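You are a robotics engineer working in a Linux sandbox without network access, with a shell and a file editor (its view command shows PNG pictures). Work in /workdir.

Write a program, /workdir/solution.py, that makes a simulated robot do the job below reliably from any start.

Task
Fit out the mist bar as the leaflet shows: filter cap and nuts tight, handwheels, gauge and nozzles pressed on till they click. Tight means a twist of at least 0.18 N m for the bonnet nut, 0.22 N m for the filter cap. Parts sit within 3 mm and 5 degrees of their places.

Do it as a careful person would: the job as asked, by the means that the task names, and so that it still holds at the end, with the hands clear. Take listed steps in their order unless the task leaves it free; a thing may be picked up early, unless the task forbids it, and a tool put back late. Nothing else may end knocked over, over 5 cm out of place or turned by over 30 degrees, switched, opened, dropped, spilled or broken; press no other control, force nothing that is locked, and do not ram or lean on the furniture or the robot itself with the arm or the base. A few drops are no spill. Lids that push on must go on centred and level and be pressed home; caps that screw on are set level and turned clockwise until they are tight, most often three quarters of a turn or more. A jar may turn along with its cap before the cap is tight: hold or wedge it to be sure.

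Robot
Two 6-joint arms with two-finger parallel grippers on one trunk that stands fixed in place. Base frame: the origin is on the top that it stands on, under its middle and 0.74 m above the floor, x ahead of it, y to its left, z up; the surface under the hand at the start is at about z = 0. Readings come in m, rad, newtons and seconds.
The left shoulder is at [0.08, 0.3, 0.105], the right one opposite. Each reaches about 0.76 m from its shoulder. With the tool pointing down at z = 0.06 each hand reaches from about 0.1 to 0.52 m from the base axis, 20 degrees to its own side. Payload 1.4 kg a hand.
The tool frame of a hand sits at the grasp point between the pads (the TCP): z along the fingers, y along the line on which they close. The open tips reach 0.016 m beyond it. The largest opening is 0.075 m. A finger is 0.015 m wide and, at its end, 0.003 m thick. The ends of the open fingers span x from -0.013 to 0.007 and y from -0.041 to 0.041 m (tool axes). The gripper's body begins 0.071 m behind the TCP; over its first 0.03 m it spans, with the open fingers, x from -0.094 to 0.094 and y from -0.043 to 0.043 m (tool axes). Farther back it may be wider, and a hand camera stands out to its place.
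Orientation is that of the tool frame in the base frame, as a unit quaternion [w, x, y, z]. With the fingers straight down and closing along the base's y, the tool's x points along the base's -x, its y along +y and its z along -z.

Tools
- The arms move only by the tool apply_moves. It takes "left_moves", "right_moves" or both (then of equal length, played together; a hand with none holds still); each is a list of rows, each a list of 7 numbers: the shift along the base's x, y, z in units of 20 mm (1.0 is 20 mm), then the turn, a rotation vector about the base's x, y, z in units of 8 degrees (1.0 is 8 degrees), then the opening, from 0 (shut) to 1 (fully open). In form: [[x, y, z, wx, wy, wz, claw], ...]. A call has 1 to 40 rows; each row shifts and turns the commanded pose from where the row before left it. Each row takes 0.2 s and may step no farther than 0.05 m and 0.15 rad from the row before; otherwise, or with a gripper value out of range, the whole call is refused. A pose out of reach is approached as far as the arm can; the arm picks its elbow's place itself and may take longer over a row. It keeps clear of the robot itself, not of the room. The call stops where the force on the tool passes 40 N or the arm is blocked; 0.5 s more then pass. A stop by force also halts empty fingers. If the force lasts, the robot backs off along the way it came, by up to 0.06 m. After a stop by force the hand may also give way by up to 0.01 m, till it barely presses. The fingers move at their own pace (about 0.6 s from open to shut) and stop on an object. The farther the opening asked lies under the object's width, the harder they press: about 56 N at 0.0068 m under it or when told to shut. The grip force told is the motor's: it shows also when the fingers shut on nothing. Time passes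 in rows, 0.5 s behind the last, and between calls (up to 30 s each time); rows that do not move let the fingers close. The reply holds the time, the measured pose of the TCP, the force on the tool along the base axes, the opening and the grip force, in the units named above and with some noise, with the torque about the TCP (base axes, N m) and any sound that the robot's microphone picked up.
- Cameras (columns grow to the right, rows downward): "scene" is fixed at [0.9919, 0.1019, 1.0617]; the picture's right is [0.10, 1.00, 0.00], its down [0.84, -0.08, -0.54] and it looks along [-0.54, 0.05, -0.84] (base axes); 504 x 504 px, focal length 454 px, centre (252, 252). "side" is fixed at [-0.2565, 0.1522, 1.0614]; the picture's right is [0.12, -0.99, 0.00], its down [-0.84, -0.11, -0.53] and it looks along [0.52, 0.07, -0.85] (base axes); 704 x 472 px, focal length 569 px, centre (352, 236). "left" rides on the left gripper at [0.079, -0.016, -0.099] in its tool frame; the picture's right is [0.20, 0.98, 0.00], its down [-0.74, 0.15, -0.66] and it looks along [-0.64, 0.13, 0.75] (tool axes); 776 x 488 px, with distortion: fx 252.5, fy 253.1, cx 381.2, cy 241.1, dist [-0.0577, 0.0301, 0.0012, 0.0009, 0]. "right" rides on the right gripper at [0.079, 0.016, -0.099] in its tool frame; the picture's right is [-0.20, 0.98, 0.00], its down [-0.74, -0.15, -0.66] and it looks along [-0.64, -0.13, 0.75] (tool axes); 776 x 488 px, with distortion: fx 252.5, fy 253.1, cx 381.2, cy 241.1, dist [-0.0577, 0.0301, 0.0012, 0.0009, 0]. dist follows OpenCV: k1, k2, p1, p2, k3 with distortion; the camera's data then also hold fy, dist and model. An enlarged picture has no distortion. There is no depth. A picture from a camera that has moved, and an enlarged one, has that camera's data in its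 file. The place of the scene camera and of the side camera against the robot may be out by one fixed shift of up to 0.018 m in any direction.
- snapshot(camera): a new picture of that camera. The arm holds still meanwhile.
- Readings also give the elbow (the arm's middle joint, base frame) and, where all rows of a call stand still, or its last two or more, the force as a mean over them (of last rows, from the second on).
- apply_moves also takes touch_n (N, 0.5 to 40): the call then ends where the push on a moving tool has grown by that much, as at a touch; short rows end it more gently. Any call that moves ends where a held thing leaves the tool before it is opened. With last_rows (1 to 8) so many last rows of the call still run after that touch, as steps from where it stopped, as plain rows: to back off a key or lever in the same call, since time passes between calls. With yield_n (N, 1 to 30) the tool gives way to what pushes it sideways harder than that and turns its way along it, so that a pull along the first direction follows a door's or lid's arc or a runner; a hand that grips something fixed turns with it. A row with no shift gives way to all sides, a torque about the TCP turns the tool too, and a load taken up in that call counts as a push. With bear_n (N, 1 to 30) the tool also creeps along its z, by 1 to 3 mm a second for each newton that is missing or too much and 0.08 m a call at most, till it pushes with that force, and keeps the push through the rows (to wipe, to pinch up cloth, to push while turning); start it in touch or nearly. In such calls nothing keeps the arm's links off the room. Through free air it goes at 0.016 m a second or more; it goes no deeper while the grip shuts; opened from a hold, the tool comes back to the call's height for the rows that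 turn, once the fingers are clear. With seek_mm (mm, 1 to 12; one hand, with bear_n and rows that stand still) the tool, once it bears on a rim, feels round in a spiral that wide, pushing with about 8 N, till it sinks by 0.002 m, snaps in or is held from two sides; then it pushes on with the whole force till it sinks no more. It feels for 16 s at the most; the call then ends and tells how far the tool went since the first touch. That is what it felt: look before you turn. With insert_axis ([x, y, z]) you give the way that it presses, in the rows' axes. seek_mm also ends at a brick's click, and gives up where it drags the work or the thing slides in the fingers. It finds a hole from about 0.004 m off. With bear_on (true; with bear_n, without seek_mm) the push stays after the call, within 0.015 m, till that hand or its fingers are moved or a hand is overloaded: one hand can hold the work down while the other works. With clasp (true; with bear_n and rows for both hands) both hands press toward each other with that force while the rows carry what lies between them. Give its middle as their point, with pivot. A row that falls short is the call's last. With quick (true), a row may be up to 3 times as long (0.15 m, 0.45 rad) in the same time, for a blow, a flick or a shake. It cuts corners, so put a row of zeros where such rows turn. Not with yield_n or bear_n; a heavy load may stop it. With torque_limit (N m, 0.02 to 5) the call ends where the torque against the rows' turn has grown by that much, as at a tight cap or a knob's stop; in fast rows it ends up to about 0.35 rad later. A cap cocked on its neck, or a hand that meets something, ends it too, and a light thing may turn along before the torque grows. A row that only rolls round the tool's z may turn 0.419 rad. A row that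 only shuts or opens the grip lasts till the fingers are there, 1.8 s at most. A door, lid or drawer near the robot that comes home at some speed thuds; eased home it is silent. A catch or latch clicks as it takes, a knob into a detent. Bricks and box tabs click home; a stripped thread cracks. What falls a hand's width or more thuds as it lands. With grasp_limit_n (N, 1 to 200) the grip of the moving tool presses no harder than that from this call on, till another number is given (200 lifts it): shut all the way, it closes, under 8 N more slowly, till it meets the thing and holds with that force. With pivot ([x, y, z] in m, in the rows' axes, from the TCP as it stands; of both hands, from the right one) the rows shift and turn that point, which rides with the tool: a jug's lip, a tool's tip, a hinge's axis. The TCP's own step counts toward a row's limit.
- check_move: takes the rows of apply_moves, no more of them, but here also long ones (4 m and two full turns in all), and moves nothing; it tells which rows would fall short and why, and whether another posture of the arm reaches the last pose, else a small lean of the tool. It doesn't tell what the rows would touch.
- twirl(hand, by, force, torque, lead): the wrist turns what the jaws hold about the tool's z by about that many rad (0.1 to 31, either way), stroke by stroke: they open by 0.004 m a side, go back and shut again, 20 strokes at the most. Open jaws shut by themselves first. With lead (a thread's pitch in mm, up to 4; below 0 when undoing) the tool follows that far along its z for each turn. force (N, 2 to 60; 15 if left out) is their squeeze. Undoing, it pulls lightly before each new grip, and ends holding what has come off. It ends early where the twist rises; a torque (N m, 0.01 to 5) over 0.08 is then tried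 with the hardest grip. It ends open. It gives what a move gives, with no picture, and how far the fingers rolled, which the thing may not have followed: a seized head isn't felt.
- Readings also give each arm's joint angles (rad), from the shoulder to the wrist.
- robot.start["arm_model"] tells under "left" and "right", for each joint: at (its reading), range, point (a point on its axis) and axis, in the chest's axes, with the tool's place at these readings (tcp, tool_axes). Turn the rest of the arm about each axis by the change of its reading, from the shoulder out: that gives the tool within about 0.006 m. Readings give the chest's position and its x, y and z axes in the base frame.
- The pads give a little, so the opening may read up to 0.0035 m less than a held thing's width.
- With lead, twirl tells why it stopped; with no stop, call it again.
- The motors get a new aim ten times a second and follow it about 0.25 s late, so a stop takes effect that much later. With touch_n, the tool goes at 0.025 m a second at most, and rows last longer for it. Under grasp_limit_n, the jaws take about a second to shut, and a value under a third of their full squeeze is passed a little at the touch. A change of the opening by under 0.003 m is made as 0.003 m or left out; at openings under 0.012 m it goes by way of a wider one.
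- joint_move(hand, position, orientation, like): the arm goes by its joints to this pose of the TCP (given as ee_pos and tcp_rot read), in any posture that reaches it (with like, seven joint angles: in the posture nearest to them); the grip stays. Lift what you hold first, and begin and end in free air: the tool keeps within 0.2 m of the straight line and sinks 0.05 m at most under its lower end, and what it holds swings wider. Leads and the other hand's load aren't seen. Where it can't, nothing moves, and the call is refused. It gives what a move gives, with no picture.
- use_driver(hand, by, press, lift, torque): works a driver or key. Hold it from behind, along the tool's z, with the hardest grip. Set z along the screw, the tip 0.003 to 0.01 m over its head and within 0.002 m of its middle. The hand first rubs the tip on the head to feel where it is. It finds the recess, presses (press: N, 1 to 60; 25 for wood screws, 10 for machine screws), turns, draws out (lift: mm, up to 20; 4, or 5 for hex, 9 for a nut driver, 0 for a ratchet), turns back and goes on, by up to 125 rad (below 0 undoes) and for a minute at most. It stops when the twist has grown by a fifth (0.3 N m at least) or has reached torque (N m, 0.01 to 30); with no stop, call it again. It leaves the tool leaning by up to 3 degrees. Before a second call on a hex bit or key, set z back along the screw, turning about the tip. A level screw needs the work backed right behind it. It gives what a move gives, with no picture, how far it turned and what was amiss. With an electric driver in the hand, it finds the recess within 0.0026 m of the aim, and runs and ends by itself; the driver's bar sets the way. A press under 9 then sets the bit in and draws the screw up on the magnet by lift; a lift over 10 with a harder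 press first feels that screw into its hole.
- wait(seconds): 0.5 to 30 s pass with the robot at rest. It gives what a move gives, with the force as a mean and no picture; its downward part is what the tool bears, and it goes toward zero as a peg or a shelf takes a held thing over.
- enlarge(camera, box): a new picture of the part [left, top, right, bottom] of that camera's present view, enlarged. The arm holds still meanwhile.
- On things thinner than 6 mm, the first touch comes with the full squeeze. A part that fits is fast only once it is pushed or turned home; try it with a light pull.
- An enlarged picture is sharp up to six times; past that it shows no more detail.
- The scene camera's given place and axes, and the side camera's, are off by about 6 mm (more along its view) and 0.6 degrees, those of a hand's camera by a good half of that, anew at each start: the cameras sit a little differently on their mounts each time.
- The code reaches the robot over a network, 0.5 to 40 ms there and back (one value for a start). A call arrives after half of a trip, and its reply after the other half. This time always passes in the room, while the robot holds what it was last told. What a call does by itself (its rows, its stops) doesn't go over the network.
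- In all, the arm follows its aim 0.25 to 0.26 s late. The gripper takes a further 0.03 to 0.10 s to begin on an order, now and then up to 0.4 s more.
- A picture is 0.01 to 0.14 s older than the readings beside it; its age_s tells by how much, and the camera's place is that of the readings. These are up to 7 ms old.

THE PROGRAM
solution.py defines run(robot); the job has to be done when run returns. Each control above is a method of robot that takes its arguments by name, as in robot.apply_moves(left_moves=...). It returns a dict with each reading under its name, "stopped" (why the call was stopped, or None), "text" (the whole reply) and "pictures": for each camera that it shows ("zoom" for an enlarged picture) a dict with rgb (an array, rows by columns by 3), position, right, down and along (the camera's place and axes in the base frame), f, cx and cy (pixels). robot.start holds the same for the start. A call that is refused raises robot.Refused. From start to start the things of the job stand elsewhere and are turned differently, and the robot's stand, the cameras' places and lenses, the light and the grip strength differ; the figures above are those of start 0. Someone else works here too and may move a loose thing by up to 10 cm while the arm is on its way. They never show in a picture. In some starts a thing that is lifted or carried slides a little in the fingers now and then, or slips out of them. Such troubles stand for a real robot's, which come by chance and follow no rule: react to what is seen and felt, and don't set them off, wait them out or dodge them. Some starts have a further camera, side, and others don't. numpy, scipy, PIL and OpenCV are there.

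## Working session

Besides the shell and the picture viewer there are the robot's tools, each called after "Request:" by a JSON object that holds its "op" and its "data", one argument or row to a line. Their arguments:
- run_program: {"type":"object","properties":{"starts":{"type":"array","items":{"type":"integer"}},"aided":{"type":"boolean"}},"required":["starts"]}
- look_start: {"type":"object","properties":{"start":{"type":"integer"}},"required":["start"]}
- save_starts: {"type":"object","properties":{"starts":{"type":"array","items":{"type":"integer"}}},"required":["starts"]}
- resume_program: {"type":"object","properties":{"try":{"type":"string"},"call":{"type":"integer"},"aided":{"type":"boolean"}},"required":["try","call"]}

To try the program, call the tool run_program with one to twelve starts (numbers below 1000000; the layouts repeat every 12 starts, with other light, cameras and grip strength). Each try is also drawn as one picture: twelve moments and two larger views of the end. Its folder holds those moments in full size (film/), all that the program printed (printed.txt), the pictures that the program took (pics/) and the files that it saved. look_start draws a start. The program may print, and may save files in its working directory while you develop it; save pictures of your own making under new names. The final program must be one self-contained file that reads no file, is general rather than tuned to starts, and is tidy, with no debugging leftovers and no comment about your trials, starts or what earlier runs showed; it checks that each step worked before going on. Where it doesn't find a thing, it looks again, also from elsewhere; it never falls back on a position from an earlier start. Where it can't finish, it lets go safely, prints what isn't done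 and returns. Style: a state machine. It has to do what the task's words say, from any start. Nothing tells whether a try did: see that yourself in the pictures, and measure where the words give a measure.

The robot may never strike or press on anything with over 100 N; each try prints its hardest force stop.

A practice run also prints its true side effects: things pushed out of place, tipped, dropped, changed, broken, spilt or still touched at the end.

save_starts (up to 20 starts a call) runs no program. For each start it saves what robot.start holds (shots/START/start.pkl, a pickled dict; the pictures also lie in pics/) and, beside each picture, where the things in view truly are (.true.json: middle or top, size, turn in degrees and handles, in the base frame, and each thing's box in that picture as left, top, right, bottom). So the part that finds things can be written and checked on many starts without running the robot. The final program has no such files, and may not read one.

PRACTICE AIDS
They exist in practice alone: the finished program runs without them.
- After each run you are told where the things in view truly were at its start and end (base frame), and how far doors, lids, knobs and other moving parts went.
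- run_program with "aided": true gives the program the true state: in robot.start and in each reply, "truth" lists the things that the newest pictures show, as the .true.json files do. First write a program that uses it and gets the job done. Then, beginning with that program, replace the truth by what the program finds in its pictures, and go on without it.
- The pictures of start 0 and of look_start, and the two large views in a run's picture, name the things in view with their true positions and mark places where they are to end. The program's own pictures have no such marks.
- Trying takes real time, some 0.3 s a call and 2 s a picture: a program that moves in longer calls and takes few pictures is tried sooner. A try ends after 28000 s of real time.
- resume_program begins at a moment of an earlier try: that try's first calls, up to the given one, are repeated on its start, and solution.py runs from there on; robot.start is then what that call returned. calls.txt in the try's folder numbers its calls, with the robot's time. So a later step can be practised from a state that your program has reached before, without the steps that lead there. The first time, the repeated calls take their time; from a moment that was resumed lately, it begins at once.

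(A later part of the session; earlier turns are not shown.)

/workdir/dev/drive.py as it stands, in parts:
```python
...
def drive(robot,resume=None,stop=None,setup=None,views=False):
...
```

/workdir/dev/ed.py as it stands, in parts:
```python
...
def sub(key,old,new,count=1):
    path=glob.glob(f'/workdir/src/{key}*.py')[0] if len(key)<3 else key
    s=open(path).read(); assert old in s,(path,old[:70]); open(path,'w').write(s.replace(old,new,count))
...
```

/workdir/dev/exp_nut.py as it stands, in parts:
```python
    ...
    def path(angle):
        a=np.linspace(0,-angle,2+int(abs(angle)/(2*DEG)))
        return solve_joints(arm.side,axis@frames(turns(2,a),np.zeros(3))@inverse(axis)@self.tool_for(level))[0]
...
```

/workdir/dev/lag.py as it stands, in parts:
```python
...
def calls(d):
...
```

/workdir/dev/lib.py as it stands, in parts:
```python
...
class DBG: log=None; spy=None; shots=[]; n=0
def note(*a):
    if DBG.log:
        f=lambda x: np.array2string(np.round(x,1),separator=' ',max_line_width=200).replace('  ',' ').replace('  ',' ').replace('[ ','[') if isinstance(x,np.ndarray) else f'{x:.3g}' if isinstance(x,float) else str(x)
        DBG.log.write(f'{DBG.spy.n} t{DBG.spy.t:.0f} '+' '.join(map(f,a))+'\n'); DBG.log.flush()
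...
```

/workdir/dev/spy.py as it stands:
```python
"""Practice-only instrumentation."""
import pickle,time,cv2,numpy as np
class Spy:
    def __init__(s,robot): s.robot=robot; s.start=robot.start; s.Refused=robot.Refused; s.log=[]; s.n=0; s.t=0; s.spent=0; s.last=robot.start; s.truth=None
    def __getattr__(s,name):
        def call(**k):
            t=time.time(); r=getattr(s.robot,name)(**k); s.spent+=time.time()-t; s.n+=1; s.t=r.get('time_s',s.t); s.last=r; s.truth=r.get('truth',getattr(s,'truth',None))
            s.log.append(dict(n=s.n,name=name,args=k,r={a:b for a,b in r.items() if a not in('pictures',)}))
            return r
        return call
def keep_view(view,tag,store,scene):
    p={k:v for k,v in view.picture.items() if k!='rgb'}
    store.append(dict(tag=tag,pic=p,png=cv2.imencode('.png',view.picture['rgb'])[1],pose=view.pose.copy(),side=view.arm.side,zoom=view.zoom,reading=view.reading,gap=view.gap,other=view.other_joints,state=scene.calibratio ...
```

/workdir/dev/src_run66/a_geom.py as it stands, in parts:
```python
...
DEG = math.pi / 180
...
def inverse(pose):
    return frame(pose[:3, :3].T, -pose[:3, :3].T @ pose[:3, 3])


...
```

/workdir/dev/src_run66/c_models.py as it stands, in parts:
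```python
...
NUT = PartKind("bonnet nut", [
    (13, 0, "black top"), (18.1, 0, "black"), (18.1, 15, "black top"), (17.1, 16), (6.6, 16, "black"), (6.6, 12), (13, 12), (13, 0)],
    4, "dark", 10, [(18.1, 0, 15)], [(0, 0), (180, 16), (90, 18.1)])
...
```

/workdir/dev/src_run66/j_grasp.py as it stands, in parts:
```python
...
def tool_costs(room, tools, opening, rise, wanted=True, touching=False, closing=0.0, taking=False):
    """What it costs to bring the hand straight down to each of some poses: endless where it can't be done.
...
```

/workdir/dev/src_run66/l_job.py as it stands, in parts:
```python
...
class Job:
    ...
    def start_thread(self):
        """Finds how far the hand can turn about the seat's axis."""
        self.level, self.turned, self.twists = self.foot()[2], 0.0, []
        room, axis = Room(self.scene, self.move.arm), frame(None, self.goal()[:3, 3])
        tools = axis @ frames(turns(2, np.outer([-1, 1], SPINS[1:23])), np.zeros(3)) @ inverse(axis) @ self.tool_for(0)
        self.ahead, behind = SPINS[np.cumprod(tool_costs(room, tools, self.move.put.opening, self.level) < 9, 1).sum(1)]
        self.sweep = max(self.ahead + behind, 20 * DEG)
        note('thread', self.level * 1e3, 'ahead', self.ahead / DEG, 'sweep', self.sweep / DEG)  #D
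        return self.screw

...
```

```bash
cd /workdir && cat src/g_arm.py; cat dev/resume.py; cat dev/batch_stub.py
```

```text
# ---------------------------------------------------------------- arms

VERBOSE = False  #D
OPEN, STRETCHED = 0.075, 0.65
FAST, SLOW = 0.04, 0.01
STIFFNESS = np.array([80.0, 80, 80, 10, 10, 10])
FRICTION, FRICTION_PER_LOAD = np.array([8, 5, 9, 10, 12, 11]) * MM, np.array([2, 2, 1.5, 7, 7, 7]) * MM
FLEX = np.array([1.1, 1.0, 3.0, 5.0]) * MM
PLAY, SAG = np.array([1.5, 1, 0.4, 1, 1, 1.6]) * MM, np.array([0, -2, -2, -2, 0, 0]) * MM


class Calibration:
    """A Kalman filter for the place of the bar, and for each arm's joint offsets, camera mount, give under load and play at the base."""

    def __init__(self):
        self.state = np.r_[np.zeros(3), np.zeros(12), FLEX, PLAY[0], np.zeros(12), FLEX, PLAY[0]]
        self.loosen()

    def loosen(self):
        arm = [0.01, 0.012, 0.02, 0.03, 0.03, 0.06] + [0.004] * 3 + [0.006] * 3 + [0.0004, 0.0005, 0.003, 0.003, 0.0011]
        self.doubt = np.diag(np.r_[0.02, 0.02, 0.06, arm, arm] ** 2)

    def of(self, side, state=None):
        return (self.state if state is None else state)[3:].reshape(2, -1)[int(side == "right")]

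    def bar(self, state=None):
        x, y, yaw = (self.state if state is None else state)[:3]
        return frame(rot_z(yaw), (x, y, 0))

    def slopes(self, pose_of):
        """How a pose, given as a function of the state, changes with it."""
        pose = pose_of(self.state)
        return np.array([step_between(pose, pose_of(self.state + step)) for step in np.eye(len(self.state)) * 1e-6]).T / 1e-6

    def learn(self, view, solids, seen, others, noise, guess, least=0.45):
        """Fits solids to a view; `seen` gives their pose as a function of the state. Returns the fit if it is sound."""
        pose, slopes = seen(self.state), self.slopes(seen)
        doubt = slopes @ self.doubt @ slopes.T + noise
        reach = np.clip(2.5 * math.sqrt(np.linalg.eigvalsh(doubt[:3, :3])[-1]), 2 * MM, 0.014)
        fit = Fit(view, Body(solids, pose), others, doubt, reach, guess(pose, reach))
        if fit.match < least or fit.points < 30:
            return None
        softening = np.linalg.inv(np.eye(6) + fit.knowledge @ noise)
        self.doubt = np.linalg.inv(np.linalg.inv(self.doubt) + slopes.T @ softening @ fit.knowledge @ slopes)
        self.doubt = (self.doubt + self.doubt.T) / 2
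        self.state = self.state + self.doubt @ slopes.T @ softening @ fit.evidence
        return fit


class Arm:
    """One arm. Poses and joint angles are the true ones as far as the calibration knows them; the aim that is
    sent to the motors leads them by each joint's sag, friction and play."""

    def __init__(self, robot, side, calibration):
        self.robot, self.side, self.calibration = robot, side, calibration
        self.lens = robot.start["pictures"][side]
        self.read, self.lag = None, np.zeros(6)
        self.stickiness, self.push = np.ones(6), np.zeros(6)
        self.take(robot.start)
        self.aim, self.opening, self.adrift, self.heard = self.read.copy(), OPEN, False, ""
        self.mount = inverse(tool_pose(side, self.read)) @ picture_pose(self.lens)
        self.held, self.failures = None, []

    def take(self, reply):
        """Keeps the readings of a reply."""
        side, sign = self.side, -SIDES[self.side]
        q = reply[side + "_joint angles"]
        rough = np.array([sign * q[0], q[1], q[3], q[4], sign * (q[5] - math.pi / 2), sign * q[6]])
        slopes = jacobian(side, rough)[:3]
        read = rough + slopes.T @ np.linalg.solve(slopes @ slopes.T + 0.12 ** 2 * np.eye(3), reply[side + "_ee_pos"] - tool_pose(side, rough)[:3, 3])
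        if self.read is not None:
            self.lag = np.clip(self.lag - (read - self.read) / np.maximum(self.play(), 0.4 * MM), -1, 1)
        self.read, self.gap = read, reply[side + "_finger_gap"]
        self.wrench = np.r_[reply[side + "_contact_force"], reply[side + "_torque"]]
        self.reply = reply

    def play(self, state=None):
        """How far each joint stays behind its reading once it moves; `lag` is the share of that which is taken up."""
        return np.r_[self.calibration.of(self.side, state)[16], PLAY[1:]]

    def bias(self, torques, state=None):
        """How far the joints are beyond their readings when they bear these torques."""
        own = self.calibration.of(self.side, state)
        return own[:6] + np.r_[0, own[12:16], 0] * torques

    def true(self, reading, state=None):
        read, lag = reading
        return read + lag * self.play(state) + self.bias(gravity(self.side, read), state)

    @property
    def joints(self):
        return self.read + self.lag * self.play() + self.bias(gravity(self.side, self.read) - torques_for(self.side, self.read, self.push))

    @property
    def pose(self):
        return tool_pose(self.side, self.joints)

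    def camera_in_tool(self, state=None):
        return stepped(self.mount, self.calibration.of(self.side, state)[6:12])

    def camera(self, reading, state=None):
        return tool_pose(self.side, self.true(reading, state)) @ self.camera_in_tool(state)

    def row(self, step):
        return np.r_[step / np.repeat([0.02, 8 * DEG], 3), self.opening / OPEN].tolist()

    def rows_to(self, aims):
        rows, last = [], self.aim
        for aim in aims:
            span = step_between(*tool_pose(self.side, np.array([last, aim])))
            count = 1 + int(max(norm(span[:3]) / 0.042, norm(span[3:]) / 0.13, np.abs(aim - last).max() / 0.2))
            poses = tool_pose(self.side, np.linspace(last, aim, count + 1))
            rows += [self.row(step_between(a, b)) for a, b in itertools.pairwise(poses)]
            last = aim
        return rows

    def solve(self, poses):
        """The joint angles for tool poses, and how far inside the motors' ranges they are (below 0: out of reach)."""
        joints, beyond = solve_joints(self.side, poses)
        return joints, self.inside(joints) - beyond

    def inside(self, joints):
        reading = joints - self.bias(0)
        return np.minimum(reading - LOWEST, HIGHEST - reading).min(-1)

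    def raised(self, tools, by):
        """Tool poses so much higher. With the arm nearly stretched they swing up about its shoulder, to stay within reach."""
        joints, far = self.solve(tools)[0], np.linalg.norm(tools[..., :2, 3] - shoulder(self.side)[:2], axis=-1) - LINKS[1, 0]
        swung = by * np.interp(joints[..., 2], (0.9, 1.3), (1, 0))
        joints[..., 1] -= swung / far
        return frames(np.eye(3), np.multiply.outer(by - swung, UP)) @ tool_pose(self.side, joints)

    def anchor(self):
        """Tells the motors their aim outright, as after a call that was cut short it is unknown."""
        pose = tool_pose(self.side, self.aim)
        turn = np.roll(Rotation.from_matrix(pose[:3, :3]).as_quat(), 1)
        with contextlib.suppress(self.robot.Refused):
            self.take(self.robot.joint_move(hand=self.side, position=pose[:3, 3].tolist(), orientation=turn.tolist(),
                                            like=self.reply[self.side + "_joint angles"]))
            self.adrift = False

    def send(self, aims, opening=None, **options):
        """Plays aims (joint angles as read) as rows. Tells whether all of them were played."""
        if self.adrift:
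            self.anchor()
        aims = np.clip(aims, LOWEST - [0, 0, 0.07, 0, 0, 0], HIGHEST)
        self.opening = self.opening if opening is None else float(np.clip(opening, 0, OPEN))
        rows, self.aim = self.rows_to(aims), aims[-1]
        for first in range(0, len(rows), 40):
            reply = self.robot.apply_moves(**{self.side + "_moves": rows[first:first + 40]}, **options)
            self.take(reply)
            self.heard += " ".join(line for line in reply["text"].splitlines() if "heard" in line)
            if reply["stopped"] or "out of reach" in reply["text"]:
                note('cut short:', reply['stopped'], [l for l in reply['text'].splitlines() if 'reach' in l])  #D
                self.aim, self.adrift, self.push = self.read.copy(), True, np.zeros(6)
                return False
        return True

    def rows_of(self, legs):
        """The joint angles, row by row, along legs: each is a path of joint angles and its pace in metres a row."""
        goals = [self.joints]
        for path, pace in legs:
            goals += list(eased(self.side, np.r_[goals[-1:], np.atleast_2d(path)], pace))
        return np.array(goals)

    def leads(self, goals, pushes):
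        """The aims that take the joints through some goals while the tool pushes, and for the last of them each joint's
        friction, the way it goes and the angle at which it took that way."""
        aims, last, turned, way, slack = [], goals[0], goals[0], np.zeros(6), -self.lag
        for goal, push in zip(goals[1:], pushes):
            moved = np.abs(goal - last) > 1.5 * MM
            turned = np.where(moved & (np.sign(goal - last) != way), last, turned)
            way, last = np.where(moved, np.sign(goal - last), way), np.where(moved, goal, last)
            slack = np.where(way == 0, slack, way)
            load = torques_for(self.side, goal, push)
            borne = gravity(self.side, goal) - load
            aims.append(goal - self.bias(borne) + SAG + slack * self.play() + way * self.friction(borne) + load / STIFFNESS)
        return aims, self.friction(borne), way, turned

    def reaches(self, *legs):
        """Asks the robot whether it would follow some legs without meeting itself."""
        if self.adrift:
            self.anchor()
        aims = np.array(self.leads(self.rows_of(legs), itertools.repeat(np.zeros(6)))[0])
        poses = tool_pose(self.side, np.r_[[self.aim], aims[::-(1 + len(aims) // 40)][::-1]])
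        rows = [self.row(step_between(a, b)) for a, b in itertools.pairwise(poses)]
        return "every row is in reach" in self.robot.check_move(**{self.side + "_moves": rows})["text"]

    def follow(self, *legs, rest=2, free=True, push=(0,) * 6, **options):
        """Goes along legs while its push (a force, and its moment about the base's origin) changes to the one given.
        In free air it learns the joints' friction."""
        goals, push = list(self.rows_of(legs)), np.array(push, float)
        ramp = 1 + int(norm(push[:3] - self.push[:3]) / 3)
        goals += goals[-1:] * max(ramp + 1 - len(goals), 0)
        aims, friction, way, turned = self.leads(goals, [self.push + (push - self.push) * min(row / ramp, 1) for row in range(1, len(goals))])
        self.push = push
        played = self.send(aims + aims[-1:] * rest + [aims[-1] - way * friction], **options)
        short = (goals[-1] - self.joints) * (np.abs(goals[-1] - turned) > 12 * MM) * np.abs(way)
        note('   short', short * 1e3, 'way', way.astype(int), 'free' if free else '') if VERBOSE else 0  #D
        if played and free and goals[-1][2] > 1.1 and legs and legs[-1][1] < FAST:
            self.stickiness = np.clip(self.stickiness * (1 + 0.08 * way * np.clip(short, -8 * MM, 8 * MM) / friction), 0.7, 1.4)
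        return played

    def exerted(self):  #D
        return np.linalg.lstsq(jacobian(self.side, self.joints).T, STIFFNESS * (self.aim - self.read - SAG), rcond=1e-3)[0]  #D
  #D
    def dip(self, point, depth):
        """Lowers a point of the tool by the shoulder joint alone, step by step till it is there or stands on something.
        The other joints stick and keep it on its way."""
        top, first, slope = carry(self.pose, point)[2], self.joints[1], -self.slopes(point)[2, 1]
        friction, aim = self.friction(gravity(self.side, self.read))[1], self.aim.copy()
        aim[1] = self.read[1] + SAG[1] + 0.7 * friction
        for _ in range(16):
            sunk = top - carry(self.pose, point)[2]
            wrist_gave, shoulder_lags = (self.joints[1] - first) * slope - sunk, ((aim - self.read - SAG)[1] - 1.25 * friction) * slope
            if depth - sunk < 0.6 * MM or wrist_gave > 1.3 * MM or shoulder_lags > 3 * MM:
                break
            aim[1] += np.clip(0.85 * (depth - sunk), 1.2 * MM, 3 * MM) / slope
            if not self.send([aim] * 2):
                return
        note('   dip', depth * 1e3, 'left', (depth - sunk) * 1e3, 'gave', wrist_gave * 1e3, 'calls', _, 'lead', (aim - self.read - SAG)[1] / friction)  #D
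        aim[1] = self.read[1] + SAG[1]
        self.send([aim])

    def friction(self, torques):
        """By how much the aim has to lead each joint to move it while it bears these torques."""
        return (FRICTION + FRICTION_PER_LOAD * np.abs(torques)) * self.stickiness

    def doubt_in_height(self, tool):
        """By how much the shoulder's friction may leave the tool above or below a pose."""
        joints = self.solve(tool)[0]
        return 2 * MM + self.friction(gravity(self.side, joints))[1] * abs(jacobian(self.side, joints)[2, 1]) / 2

    def slopes(self, point):
        """How a point of the tool moves with each joint."""
        slopes = jacobian(self.side, self.joints)
        return slopes[:3] + np.cross(slopes[3:].T, self.pose[:3, :3] @ point).T

    def line_to(self, pose, start=None):
        """The joint angles along a straight line to a pose of the tool."""
        start = self.pose if start is None else start
        span = step_between(start, pose)
        count = 1 + int(max(norm(span[:3]) / 0.004, norm(span[3:]) / 0.04))
        return solve_joints(self.side, np.array([stepped(start, span * (i + 1) / count) for i in range(count)]))[0]

    def go(self, pose, pace=0.015, **options):
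        return self.follow((self.line_to(pose), pace), **options)

    def unswung(self, pose, point):
        """A pose, leaned a little about a point of the tool where that spares a move of the base joint, which moves coarsely."""
        swing, wrist, pivot = self.joints[0], carry(pose, -TCP), carry(pose, point)
        sideways = np.array([-math.sin(swing), math.cos(swing), 0])
        axis = np.cross(wrist - pivot, sideways)
        lean = -axis * ((wrist - shoulder(self.side)) @ sideways) / (axis @ axis)
        return frame(rot_vec(lean), pivot) @ shifted(pose, -pivot) if norm(lean) < 1.3 * DEG else pose

    def nudge(self, point, goal, within):
        """Turns the wrist, which moves more finely than the arm, till a dip would take a point of the tool to a goal."""
        misses, start = [np.inf] * 2, self.joints
        for _ in range(6):
            slopes, miss = self.slopes(point)[:, [1, 3, 4]], goal - carry(self.pose, point)
            turn = np.linalg.solve(slopes.T @ slopes + 0.01 ** 2 * np.eye(3), slopes.T @ miss)[1:]
            misses.append(norm(miss - slopes[:, 0] * miss[2] / slopes[2, 0]))
            if misses[-1] < within or misses[-1] > 0.9 * misses[-3] > 2 * within or np.abs(self.joints - start)[:3].max() > 0.04:
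                break
            if not self.follow((self.joints + np.r_[0, 0, 0, np.clip(turn, -0.03, 0.03), 0], FAST)):
                break
        return misses[-1] < within

    def creep(self, point, goal):
        """Lowers a point of the tool to a goal by small joint moves of the shoulder and the wrist, as rows make the
        nearly stretched arm jump. Tells whether it got there."""
        for _ in range(40):
            slopes, miss = self.slopes(point)[:, [1, 3, 4]], goal - carry(self.pose, point)
            lengths = np.linalg.norm(slopes, axis=0)
            left = np.maximum(np.linalg.solve(slopes.T @ slopes + 0.02 ** 2 * np.eye(3), slopes.T @ miss) * lengths, [0, -1, -1])
            note('   creep', miss * 1e3, left * 1e3, self.read[1:5] * 1e3, (self.aim - self.read)[1:5] * 1e3)  #D
            if np.abs(left).max() < 1.5 * MM or (self.aim - self.read)[1] > 0.08:
                break
            step = np.sign(left) * np.clip(0.3 * np.abs(left), MM, 4 * MM) * (np.abs(left) > MM)
            self.aim = self.aim + np.eye(6)[:, [1, 3, 4]] @ (step / lengths)
            self.anchor()
        return np.abs(left).max() < 4 * MM

    def grip(self, opening, **options):
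        """Works the fingers while the arm stands still."""
        self.send([self.aim] * 3, opening, **options)

    def look(self, points=None, margin=0.01, closest=6):
        """A picture from the hand, enlarged on some points (`closest` times at most) if any are given."""
        height, width = self.lens["rgb"].shape[:2]
        reading = (self.read, self.lag)
        pose = self.camera(reading)
        low, high = np.zeros(2), np.array([width, height], float)
        if points is not None:
            local = carry(inverse(pose), np.atleast_2d(points))
            depth = np.maximum(local[:, 2:], 0.03)
            slope = np.clip(local[:, :2] / depth, -1.5, 1.5)
            square = (slope ** 2).sum(1, keepdims=True)
            k1, k2 = self.lens["dist"][:2]
            pixels = slope * (1 + k1 * square + k2 * square ** 2) * self.lens["f"] + [self.lens["cx"], self.lens["cy"]]
            rim = margin / depth * self.lens["f"]
            first, last = (pixels - rim).min(0), (pixels + rim).max(0)
            half = high / 2 * np.clip(((last - first) / high).max(), 1 / closest, 1)
            middle = np.clip((first + last) / 2, half, high - half)
            low, high = np.maximum(middle - half, 0), np.minimum(middle + half, high)
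        reply = self.robot.enlarge(camera=self.side, box=[*map(float, low), *map(float, high)])
        view = View(reply["pictures"]["zoom"], pose)
        view.arm, view.reading, view.gap, view.zoom = self, reading, self.gap, width / (high - low)[0]
        return view


def pushing(point, force):
    """A downward push at a point."""
    return -force * np.r_[UP, np.cross(point, UP)]


def eased(side, path, pace):
    """The rows that lead along a path of joint angles, beginning and ending gently."""
    travel = np.linalg.norm(np.diff(tool_pose(side, path)[:, :3, 3], axis=0), axis=1)
    along = np.r_[0, np.cumsum(np.maximum(travel, 0.3 * np.linalg.norm(np.diff(path, axis=0), axis=1)) + 1e-9)]
    count = math.ceil(along[-1] / pace) + 2 * (along[-1] > pace)
    steps = np.minimum(np.minimum(np.arange(count) + 1, count - np.arange(count)), 3)
    return np.array([np.interp(np.cumsum(steps) / steps.sum() * along[-1], along, angles) for angles in path.T]).T


def picture_pose(picture):
    axes = np.c_[picture["right"], picture["down"], picture["along"]]
    return frame(Rotation.from_matrix(axes).as_matrix(), picture["position"])
"""go(robot,[(checkpoint, first state or None, stop)...]): picks the checkpoint whose readings match robot.start"""
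from drive import *
def go(robot,cases):
    def gap(c):
        job=ckpt.load('/workdir/runs/'+c[0],None)[0]
        return min(norm(np.subtract(a.reply[a.side+'_ee_pos'],robot.start[a.side+'_ee_pos'])) if a.side+'_ee_pos' in robot.start else 9 for a in job.scene.arms) if 0 else sum(norm(np.subtract(a.reply[a.side+'_ee_pos'],robot.start[a.side+'_ee_pos'])) for a in job.scene.arms if a.side+'_ee_pos' in robot.start)
    path,first,stop=min(cases,key=gap) if 'left_ee_pos' in robot.start else cases[0]
    print(path); drive(robot,resume='/workdir/runs/'+path,setup=first if callable(first) else lambda job:first,stop=stop)
def fitted(kind,n=1,limit=400):
    t=[]
    def stop(job,name):
        if DBG.spy.t: t.append(DBG.spy.t)
        return sum(x.kind is kind for x in job.scene.fitted)>=n or t and t[-1]-t[0]>limit
    return stop
def afresh(left):
    """setup for a try without checkpoints: everything counts as fitted but the seats STEPS[i][j] in left"""
    def setup(job):
        keep=[STEPS[i][j] for i,j in left]
        job.scene.fitted=[Thing(s.kind,s.pose) for step in STEPS for s in step if s not in keep]
        job.todo=[[s for s in step if s in keep] for step in STEPS]
    return setup
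def restart(robot,key,lift=None):
    """gives a resumed robot a full start again; prints the true things whose name holds key"""
    r=robot.wait(seconds=0.5); r['pictures']={}
    for side in SIDES:
        s=robot.snapshot(camera=side); r['pictures'][side]=s['pictures'][side]
        T=s.get('truth') or []; T=T.get('things',[]) if isinstance(T,dict) else T
        print(side,r[side+'_ee_pos'],r[side+'_tcp_rot'],r[side+'_finger_gap'],r[side+'_joint angles'],[(t.get('centre'),t.get('yaw')) for t in T if key in t['name']])
    if lift:
        robot.apply_moves(**{lift+'_moves':[[-0.2,0,1,0,0,0,0.4]]*7}); return restart(robot,key)
    robot.start=r
def adrift(setup):
    def both(job):
        setup(job)
        for a in job.scene.arms: a.adrift=True
    return both
import sys; sys.path.insert(0,'/workdir/dev')
from drive import *
def run(robot): drive(robot,stop=lambda job,name: DBG.spy.t>4000)
```

```bash
cd /workdir && ls runs | tail -14; ls runs/066_start116 | head; head -c 1500 runs/066_start116/calls.txt; echo; wc -l runs/066_start116/calls.txt; cat dev/drive.py; cat dev/camq.py; cat dev/near.py
```

```text
064_start100
065_start107
066_start108
066_start109
066_start110
066_start111
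066_start112
066_start113
066_start114
066_start115
066_start116
066_start117
066_start118
066_start119
calls.txt
film
film.png
pics
printed.txt
solution.py
1 3.8 s apply_moves
2 7.5 s apply_moves
3 7.5 s enlarge
4 7.5 s enlarge
5 15.9 s apply_moves
6 15.9 s enlarge
7 16.0 s enlarge
8 20.3 s apply_moves
9 20.3 s enlarge
10 20.3 s enlarge
11 25.7 s apply_moves
12 25.7 s enlarge
13 25.7 s enlarge
14 30.0 s apply_moves
15 30.0 s enlarge
16 33.9 s apply_moves
17 33.9 s enlarge
18 38.6 s apply_moves
19 38.6 s enlarge
20 43.3 s apply_moves
21 43.3 s enlarge
22 48.1 s apply_moves
23 53.9 s apply_moves
24 53.9 s enlarge
25 53.9 s enlarge
26 58.7 s apply_moves
27 58.7 s enlarge
28 58.7 s enlarge
29 62.9 s apply_moves
30 62.9 s enlarge
31 63.0 s enlarge
32 63.5 s check_move
33 69.8 s apply_moves
34 69.9 s enlarge
35 70.1 s check_move
36 74.7 s apply_moves
37 74.7 s enlarge
38 79.8 s apply_moves
39 79.8 s enlarge
40 85.5 s apply_moves
41 85.5 s enlarge
42 89.0 s apply_moves
43 111.3 s apply_moves
44 111.3 s enlarge
45 111.9 s enlarge
46 119.2 s apply_moves
47 119.2 s enlarge
48 119.4 s enlarge
49 119.5 s enlarge
50 119.7 s enlarge
51 124.1 s apply_moves
52 124.1 s enlarge
53 124.6 s enlarge
54 125.0 s check_move
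55 128.1 s apply_moves
56 128.1 s enlarge
57 128.6 s check_move
58 134.5 s apply_moves
59 134.5 s enlarge
60 138.9 s apply_moves
61 138.9 s enlarge
62 144.1 s apply_moves
63 144.1 s enlarge
64 148.1 s apply_moves
65 148.1 s enlarge
66 156.2 s apply_moves
67 156.2 s enlarge
68 163.0 s apply_moves
69 163.0 s enlarge
70 168.2 s apply_moves
71 168.2 s enlarge
72 173.9 s apply_moves
73 174.0 s enlarge
74 192.8 s apply_moves
75 193.6 s jo
3290 runs/066_start116/calls.txt
"""Practice driver: checkpoints and logs around the state machine."""
import lib,ckpt,time,traceback,os,glob
from lib import *
from spy import Spy,keep_view
def drive(robot,resume=None,stop=None,setup=None,views=False):
    R=Spy(robot); DBG.spy=R; DBG.log=open('log.txt','w'); t0=time.time(); store=[]; crashes=0
    if resume:
        job,name,R.n=ckpt.load(resume,R)
        for a in job.scene.arms:
            if a.side+'_ee_pos' in robot.start: a.take(robot.start)
    else: job,name=Job(R),'look_round'
    if views:
        look=lib.Scene.look
        def look2(s,arm,points=None,*a,**k):
            v=look(s,arm,points,*a,**k); keep_view(v,'full' if points is None else 'zoom',store,s); store[-1]['n']=R.n; return v
        lib.Scene.look=look2
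    if setup: name=setup(job) or name
    state=getattr(job,name)
    try:
        while state:
            name=state.__name__; ckpt.save((job,name,R.n),f'c{R.n:04d}_{name}.pkl'); note('>',name)
            if stop and stop(job,name): break
            try: state=state()
            except robot.Refused as e:
                note('REFUSED',str(e)[:300],traceback.format_exc()[-700:]); state=job.choose if job.may('refusal',4) else None
            except (KeyError,AttributeError,TypeError,ValueError,IndexError,NameError,AssertionError,ZeroDivisionError,np.linalg.LinAlgError):
                note('CRASH',traceback.format_exc()); print('CRASH',traceback.format_exc()[-300:]); crashes+=1
                state=job.choose if crashes<4 else None
    except Exception:
        note(traceback.format_exc()); print(traceback.format_exc()[-600:])
    finally:
        note('real',round(time.time()-t0),'robot',round(R.spent),'cpu',round(time.process_time()))
        pickle.dump(dict(views=store,log=R.log,start=robot.start,state=job.scene.calibration.state),open('log.pkl','wb'))
"""camq.py RUN_start side call...: the joints and tool pose at pictures of a built try"""
from lib import *
import sys,glob,os,json
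d='/workdir/runs/'+sys.argv[1]; side=sys.argv[2]
calls=[l.split() for l in open(d+'/calls.txt') if l.split()[-1]=='enlarge']
fs=sorted(glob.glob(d+'/pics/*_zoom.json'),key=lambda f:int(os.path.basename(f).split('_')[0]))
s=1 if side=='left' else -1
mount=frame(Rotation.from_matrix(np.c_[[.2*s,.98,0],[-.74,.15*s,-.66],[-.64,.13*s,.75]]).as_matrix(),(.079,-.016*s,-.099))
for c,f in zip(calls,fs):
    if c[0] in sys.argv[3:]:
        t=picture_pose(json.load(open(f)))@inverse(mount); print(c[0],'tcp',(t[:3,3]*1e3).round(),'z',t[:3,2].round(2),'y',t[:3,1].round(2),'q',solve_joints(side,t)[0].round(2))
print('low',LOWEST.round(2),'high',HIGHEST.round(2))
"""near.py RUN_start x y [r]: the calls of a built try whose picture looks at a place"""
import sys,glob,os,json,numpy as np
d='/workdir/runs/'+sys.argv[1]; p=np.array([float(sys.argv[2]),float(sys.argv[3]),0.01]); r=float(sys.argv[4]) if len(sys.argv)>4 else .25
calls=[l.split() for l in open(d+'/calls.txt') if l.split()[-1]=='enlarge']
fs=sorted(glob.glob(d+'/pics/*_zoom.json'),key=lambda f:int(os.path.basename(f).split('_')[0]))
print(len(calls),len(fs),'check_move at',[l.split()[0] for l in open(d+'/calls.txt') if 'check_move' in l][:80])
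for c,f in zip(calls,fs):
    j=json.load(open(f)); v=p-j['position']; z=v@j['along']
    if z>0 and np.linalg.norm(v)<r:
        u=np.array([v@j['right'],v@j['down']])/z*j['f']+[j['cx'],j['cy']]
        if 0<u[0]<776 and 0<u[1]<488: print(c[0],end=f'({np.linalg.norm(v)*1e3:.0f}) ')
print()
```

```bash
cd /workdir && python - <<'E'
import itertools
L=[l.split() for l in open('runs/066_start116/calls.txt')]
out=[]
for k,g in itertools.groupby(L,key=lambda l:l[-1]):
    g=list(g)
    if len(g)>25: out.append(f"{g[0][0]}-{g[-1][0]} {k} t={g[0][1]}-{g[-1][1]}")
print('\n'.join(out))
E
cat runs/066_start116/printed.txt; grep -a -E "thread|twist" runs/063_start104/log.txt | head -12 | cut -c1-170
```

```text
91-120 apply_moves t=221.9-268.9
195-300 apply_moves t=381.1-632.4
484-1295 apply_moves t=933.2-2302.6
1297-1986 apply_moves t=2305.8-3524.1
1988-2502 apply_moves t=3527.5-4442.1
2556-2635 apply_moves t=4550.5-4746.7
2655-2733 apply_moves t=4785.9-4981.1
2755-2829 apply_moves t=5011.4-5200.7
Not done: bonnet nut, handwheel
187 t338 > start_thread
187 t338 thread 4.92 ahead 130 sweep 190
188 t340 twist 30 went 30.8 sum 30.8 [-0.4 -0.3 5. 14.7 3.9] read 0.05  
189 t343 twist 30 went 30.6 sum 61.4 [-0.2 -0.2 5. 15.7 -1.6] read 0.04  
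190 t346 twist 30 went 30.9 sum 92.4 [-0. -0.4 4.9 16. 0.8] read 0.02  
191 t348 twist 30 went 31.5 sum 124 [0.3 -1. 4.7 12.9 -0.3] read 0.02  
196 t363 twist 30 went 29.9 sum 154 [0.3 -0.9 4.4 0.7 4.6] read 0.04  
197 t366 twist 30 went 29.8 sum 184 [0.4 -0.8 3.8 3.6 4.8] read 0.04  
198 t368 twist 30 went 29.9 sum 213 [-0. -0.9 3.9 7.6 0.4] read 0.07  
199 t371 twist 30 went 29.8 sum 243 [0. -0.7 4. 6.5 2.6] read 0.06  
200 t374 twist 30 went 29.8 sum 273 [0. -0.8 3.6 8. 3.1] read 0.04  
201 t376 twist 30 went 30.1 sum 303 [0.2 -1.3 3.3 5.3 2.2] read 0.07  
```

```bash
cd /workdir/dev && cat pc.py | head -30; python pc.py 066_start113 370 470 4 388 && ls -la ../v/m.png
```

```text
"""pc.py RUN_start firstcall lastcall [cols width]: montage of the program's pictures by call number"""
import sys,glob,os,json
from PIL import Image,ImageDraw
d='/workdir/runs/'+sys.argv[1]; a,b=int(sys.argv[2]),int(sys.argv[3])
cols=int(sys.argv[4]) if len(sys.argv)>4 else 6; w=int(sys.argv[5]) if len(sys.argv)>5 else 250; h=w*488//776
calls=[l.split() for l in open(d+'/calls.txt') if l.split()[-1]=='enlarge']
fs=sorted(glob.glob(d+'/pics/*_zoom.png'),key=lambda f:int(os.path.basename(f).split('_')[0]))
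print(len(calls),len(fs))
ps=[(int(c[0]),c[1],f) for c,f in zip(calls,fs) if a<=int(c[0])<=b]
m=Image.new('RGB',(cols*w,-(-len(ps)//cols)*h))
for i,(n,t,f) in enumerate(ps):
    im=Image.open(f).convert('RGB'); im.thumbnail((w,h)); m.paste(im,(i%cols*w,i//cols*h))
    j=json.load(open(f[:-3]+'json')); ImageDraw.Draw(m).text((i%cols*w+2,i//cols*h+2),f"{n} {os.path.basename(f)[:-9]} {t}s {[round(x,2) for x in j['position']]}",fill=(255,255,0))
m.save('/workdir/v/m.png'); print(len(ps),m.size)
217 217
17 (1552, 1220)
-rw-r--r-- 1 agent agent 2133670 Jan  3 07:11 ../v/m.png
```

View /workdir/v/m.png

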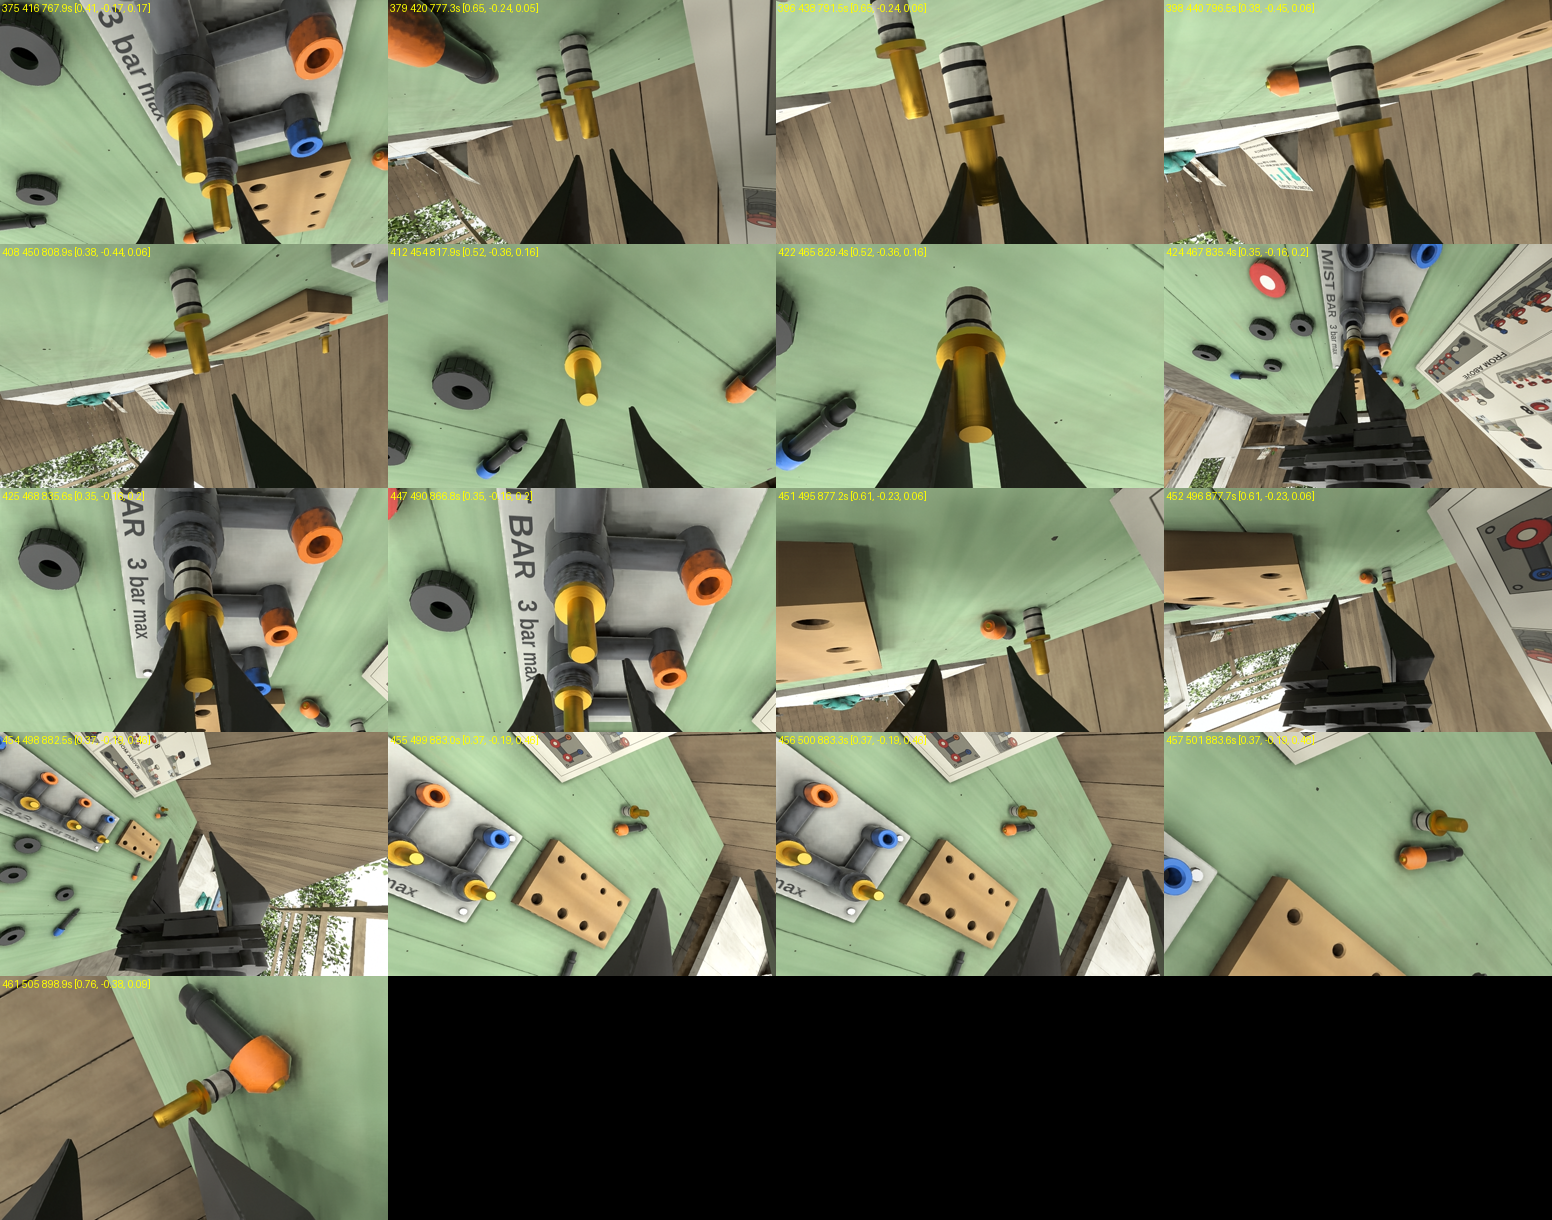

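```bash
cd /workdir/dev && python pc.py 066_start113 462 580 5 310; python camq.py 066_start113 right 379 396 451 461; sed -n 376,400p ../runs/066_start113/calls.txt | awk '{printf "%s %s %s; ",$1,$2,$4}'; echo; sed -n 450,505p ../runs/066_start113/calls.txt | awk '{printf "%s %s %s; ",$1,$2,$4}'
```

```text
217 217
16 (1550, 776)
379 tcp [ 776. -237.   84.] z [ 0.91  0.11 -0.4 ] y [-0.13  0.99 -0.02] q [ 0.08  1.19  0.56  0.24 -0.04 -0.04]
396 tcp [ 776. -236.   93.] z [ 0.92  0.11 -0.39] y [-0.13  0.99 -0.02] q [ 0.08  1.17  0.57  0.23 -0.04 -0.03]
451 tcp [ 724. -282.   54.] z [ 0.75 -0.2  -0.63] y [0.28 0.96 0.02] q [0.08 1.14 0.56 0.58 0.26 0.25]
461 tcp [ 814. -267.   88.] z [ 0.84  0.45 -0.31] y [-0.35  0.01 -0.94] q [-0.01  1.3   0.52  0.1  -0.48 -1.56]
low [-2.55 -1.5   0.42 -1.49 -1.49 -2.  ] high [2.55 2.   3.   1.49 1.49 2.  ]
376 770.1 joint_move; 377 771.4 apply_moves; 378 777.3 apply_moves; 379 777.3 enlarge; 380 778.5 joint_move; 381 779.2 joint_move; 382 779.9 joint_move; 383 780.6 joint_move; 384 781.4 joint_move; 385 782.1 joint_move; 386 782.8 joint_move; 387 783.5 joint_move; 388 784.2 joint_move; 389 785.0 joint_move; 390 785.7 joint_move; 391 786.4 joint_move; 392 787.2 joint_move; 393 787.9 joint_move; 394 789.2 apply_moves; 395 791.5 apply_moves; 396 791.5 enlarge; 397 796.5 apply_moves; 398 796.5 enlarge; 399 799.7 apply_moves; 400 800.6 apply_moves; 
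450 877.2 apply_moves; 451 877.2 enlarge; 452 877.7 enlarge; 453 882.5 apply_moves; 454 882.5 enlarge; 455 883.0 enlarge; 456 883.3 enlarge; 457 883.6 enlarge; 458 890.8 joint_move; 459 892.2 apply_moves; 460 898.9 apply_moves; 461 898.9 enlarge; 462 900.0 joint_move; 463 900.7 joint_move; 464 901.4 joint_move; 465 902.1 joint_move; 466 902.8 joint_move; 467 903.6 joint_move; 468 904.3 joint_move; 469 905.0 joint_move; 470 905.8 joint_move; 471 906.5 joint_move; 472 907.2 joint_move; 473 907.9 joint_move; 474 908.6 joint_move; 475 909.4 joint_move; 476 910.1 joint_move; 477 910.8 joint_move; 478 911.5 joint_move; 479 912.3 joint_move; 480 913.0 joint_move; 481 913.7 joint_move; 482 914.4 joint_move; 483 915.2 joint_move; 484 915.9 joint_move; 485 916.6 joint_move; 486 917.3 joint_move; 487 918.1 joint_move; 488 918.8 joint_move; 489 919.5 joint_move; 490 920.2 joint_move; 491 921.0 joint_move; 492 921.7 joint_move; 493 922.4 joint_move; 494 923.1 joint_move; 495 923.9 joint_move; 496 924.6 joint_move; 497 925.3 joint_move; 498 926.0 joint_move; 499 928.8 apply_moves; 500 931.1 apply_moves; 501 931.1 enlarge; 502 931.5 check_move; 503 940.0 apply_moves; 504 944.3 apply_moves; 505 944.4 enlarge; 
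```

View /workdir/v/m.png

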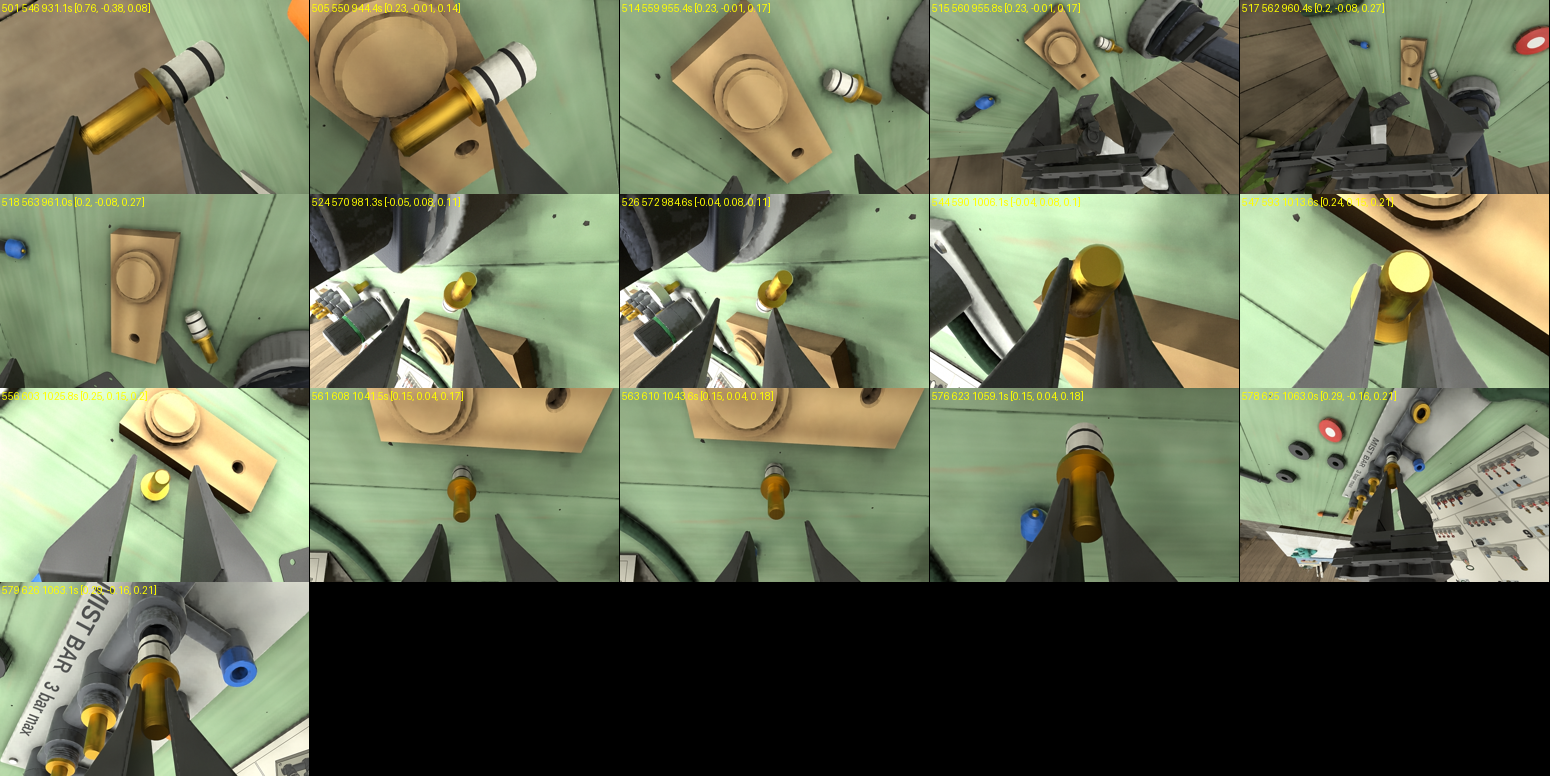

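```bash
cd /workdir && cat dev/ed.py && cd dev && python - <<'E'
from ed import *
sub('l',"""        self.sweep = max(self.ahead + behind, 20 * DEG)
""","""        self.sweep = max(self.ahead + behind, 20 * DEG)
        note('costs', tool_costs(room, tools, self.move.put.opening, self.level), tool_costs(room, inverse(self.slip) @ tools, self.move.put.opening, self.level))  #D
""")
E
cat > /workdir/solution.py <<'E'
import sys; sys.path.insert(0,'/workdir/dev')
from drive import *
def run(robot): drive(robot,stop=lambda job,name: DBG.spy.t>1800 or job.undone or name=='screw' and job.seat.kind is NUT)
E
cat lib.py | head -40
```

```text
import glob
def sub(key,old,new,count=1):
    path=glob.glob(f'/workdir/src/{key}*.py')[0] if len(key)<3 else key
    s=open(path).read(); assert old in s,(path,old[:70]); open(path,'w').write(s.replace(old,new,count))
def redo(key,start,end,new):
    """replaces from the text start up to (not including) the text end"""
    path=glob.glob(f'/workdir/src/{key}*.py')[0]; s=open(path).read(); i=s.index(start); j=s.index(end,i+len(start)) if end else len(s); open(path,'w').write(s[:i]+new+s[j:])
import glob,sys,pickle,os
os.environ['OMP_NUM_THREADS']=os.environ['OPENBLAS_NUM_THREADS']='1'
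sys.path[:0]=['/workdir/dev','/workdir']
class DBG: log=None; spy=None; shots=[]; n=0
def note(*a):
    if DBG.log:
        f=lambda x: np.array2string(np.round(x,1),separator=' ',max_line_width=200).replace('  ',' ').replace('  ',' ').replace('[ ','[') if isinstance(x,np.ndarray) else f'{x:.3g}' if isinstance(x,float) else str(x)
        DBG.log.write(f'{DBG.spy.n} t{DBG.spy.t:.0f} '+' '.join(map(f,a))+'\n'); DBG.log.flush()
def shot(view,tag,bodies=(),others=()):
    if DBG.log:
        im=view.picture['rgb'][:,:,::-1].copy()
        for b in bodies:
            for p in Outline(view,b,list(others),7.0).pixels: cv2.circle(im,tuple(int(v) for v in p*8),9,(255,0,255),-1,cv2.LINE_AA,3)
        cv2.putText(im,f'{DBG.spy.n} {tag}',(5,22),0,.8,(0,0,255),2); cv2.imwrite(f's{DBG.spy.n:04d}_{tag}.jpg',im)
for _f in sorted(glob.glob('/workdir/src/*.py')): exec(compile(open(_f).read(),_f,'exec'))
cv2.setNumThreads(1)
np.set_printoptions(precision=4,suppress=True,linewidth=170)
def truth_of(job):
    """true place of the listed thing of the moved kind that is nearest to the seat: in the bar frame against the seat's xy"""
    T=DBG.spy and getattr(DBG.spy,'truth',None); m=job.move
    if not T or not m.seat: return ''
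    if isinstance(T,dict): T=T.get('things',[])
    key=m.thing.kind.name.split()[-1]; c=[t for t in T if key in t['name'] and 'centre' in t]
    if not c: return ''
    at=(job.scene.bar@m.seat.pose)[:3,3]; g=lambda t: np.array(t['centre'])
    t=min(c,key=lambda t:norm(g(t)[:2]-at[:2]))
    if norm(g(t)[:2]-at[:2])>.03: return ''
    return 'TRUE %s z%s yaw %s tilt %s'%(np.round(((g(t)-at)@job.scene.bar[:3,:3])[:2]*1e3),np.round(np.array(t.get('foot_top_z',[0]))*1e3),t.get('yaw'),t.get('tilt'))
```

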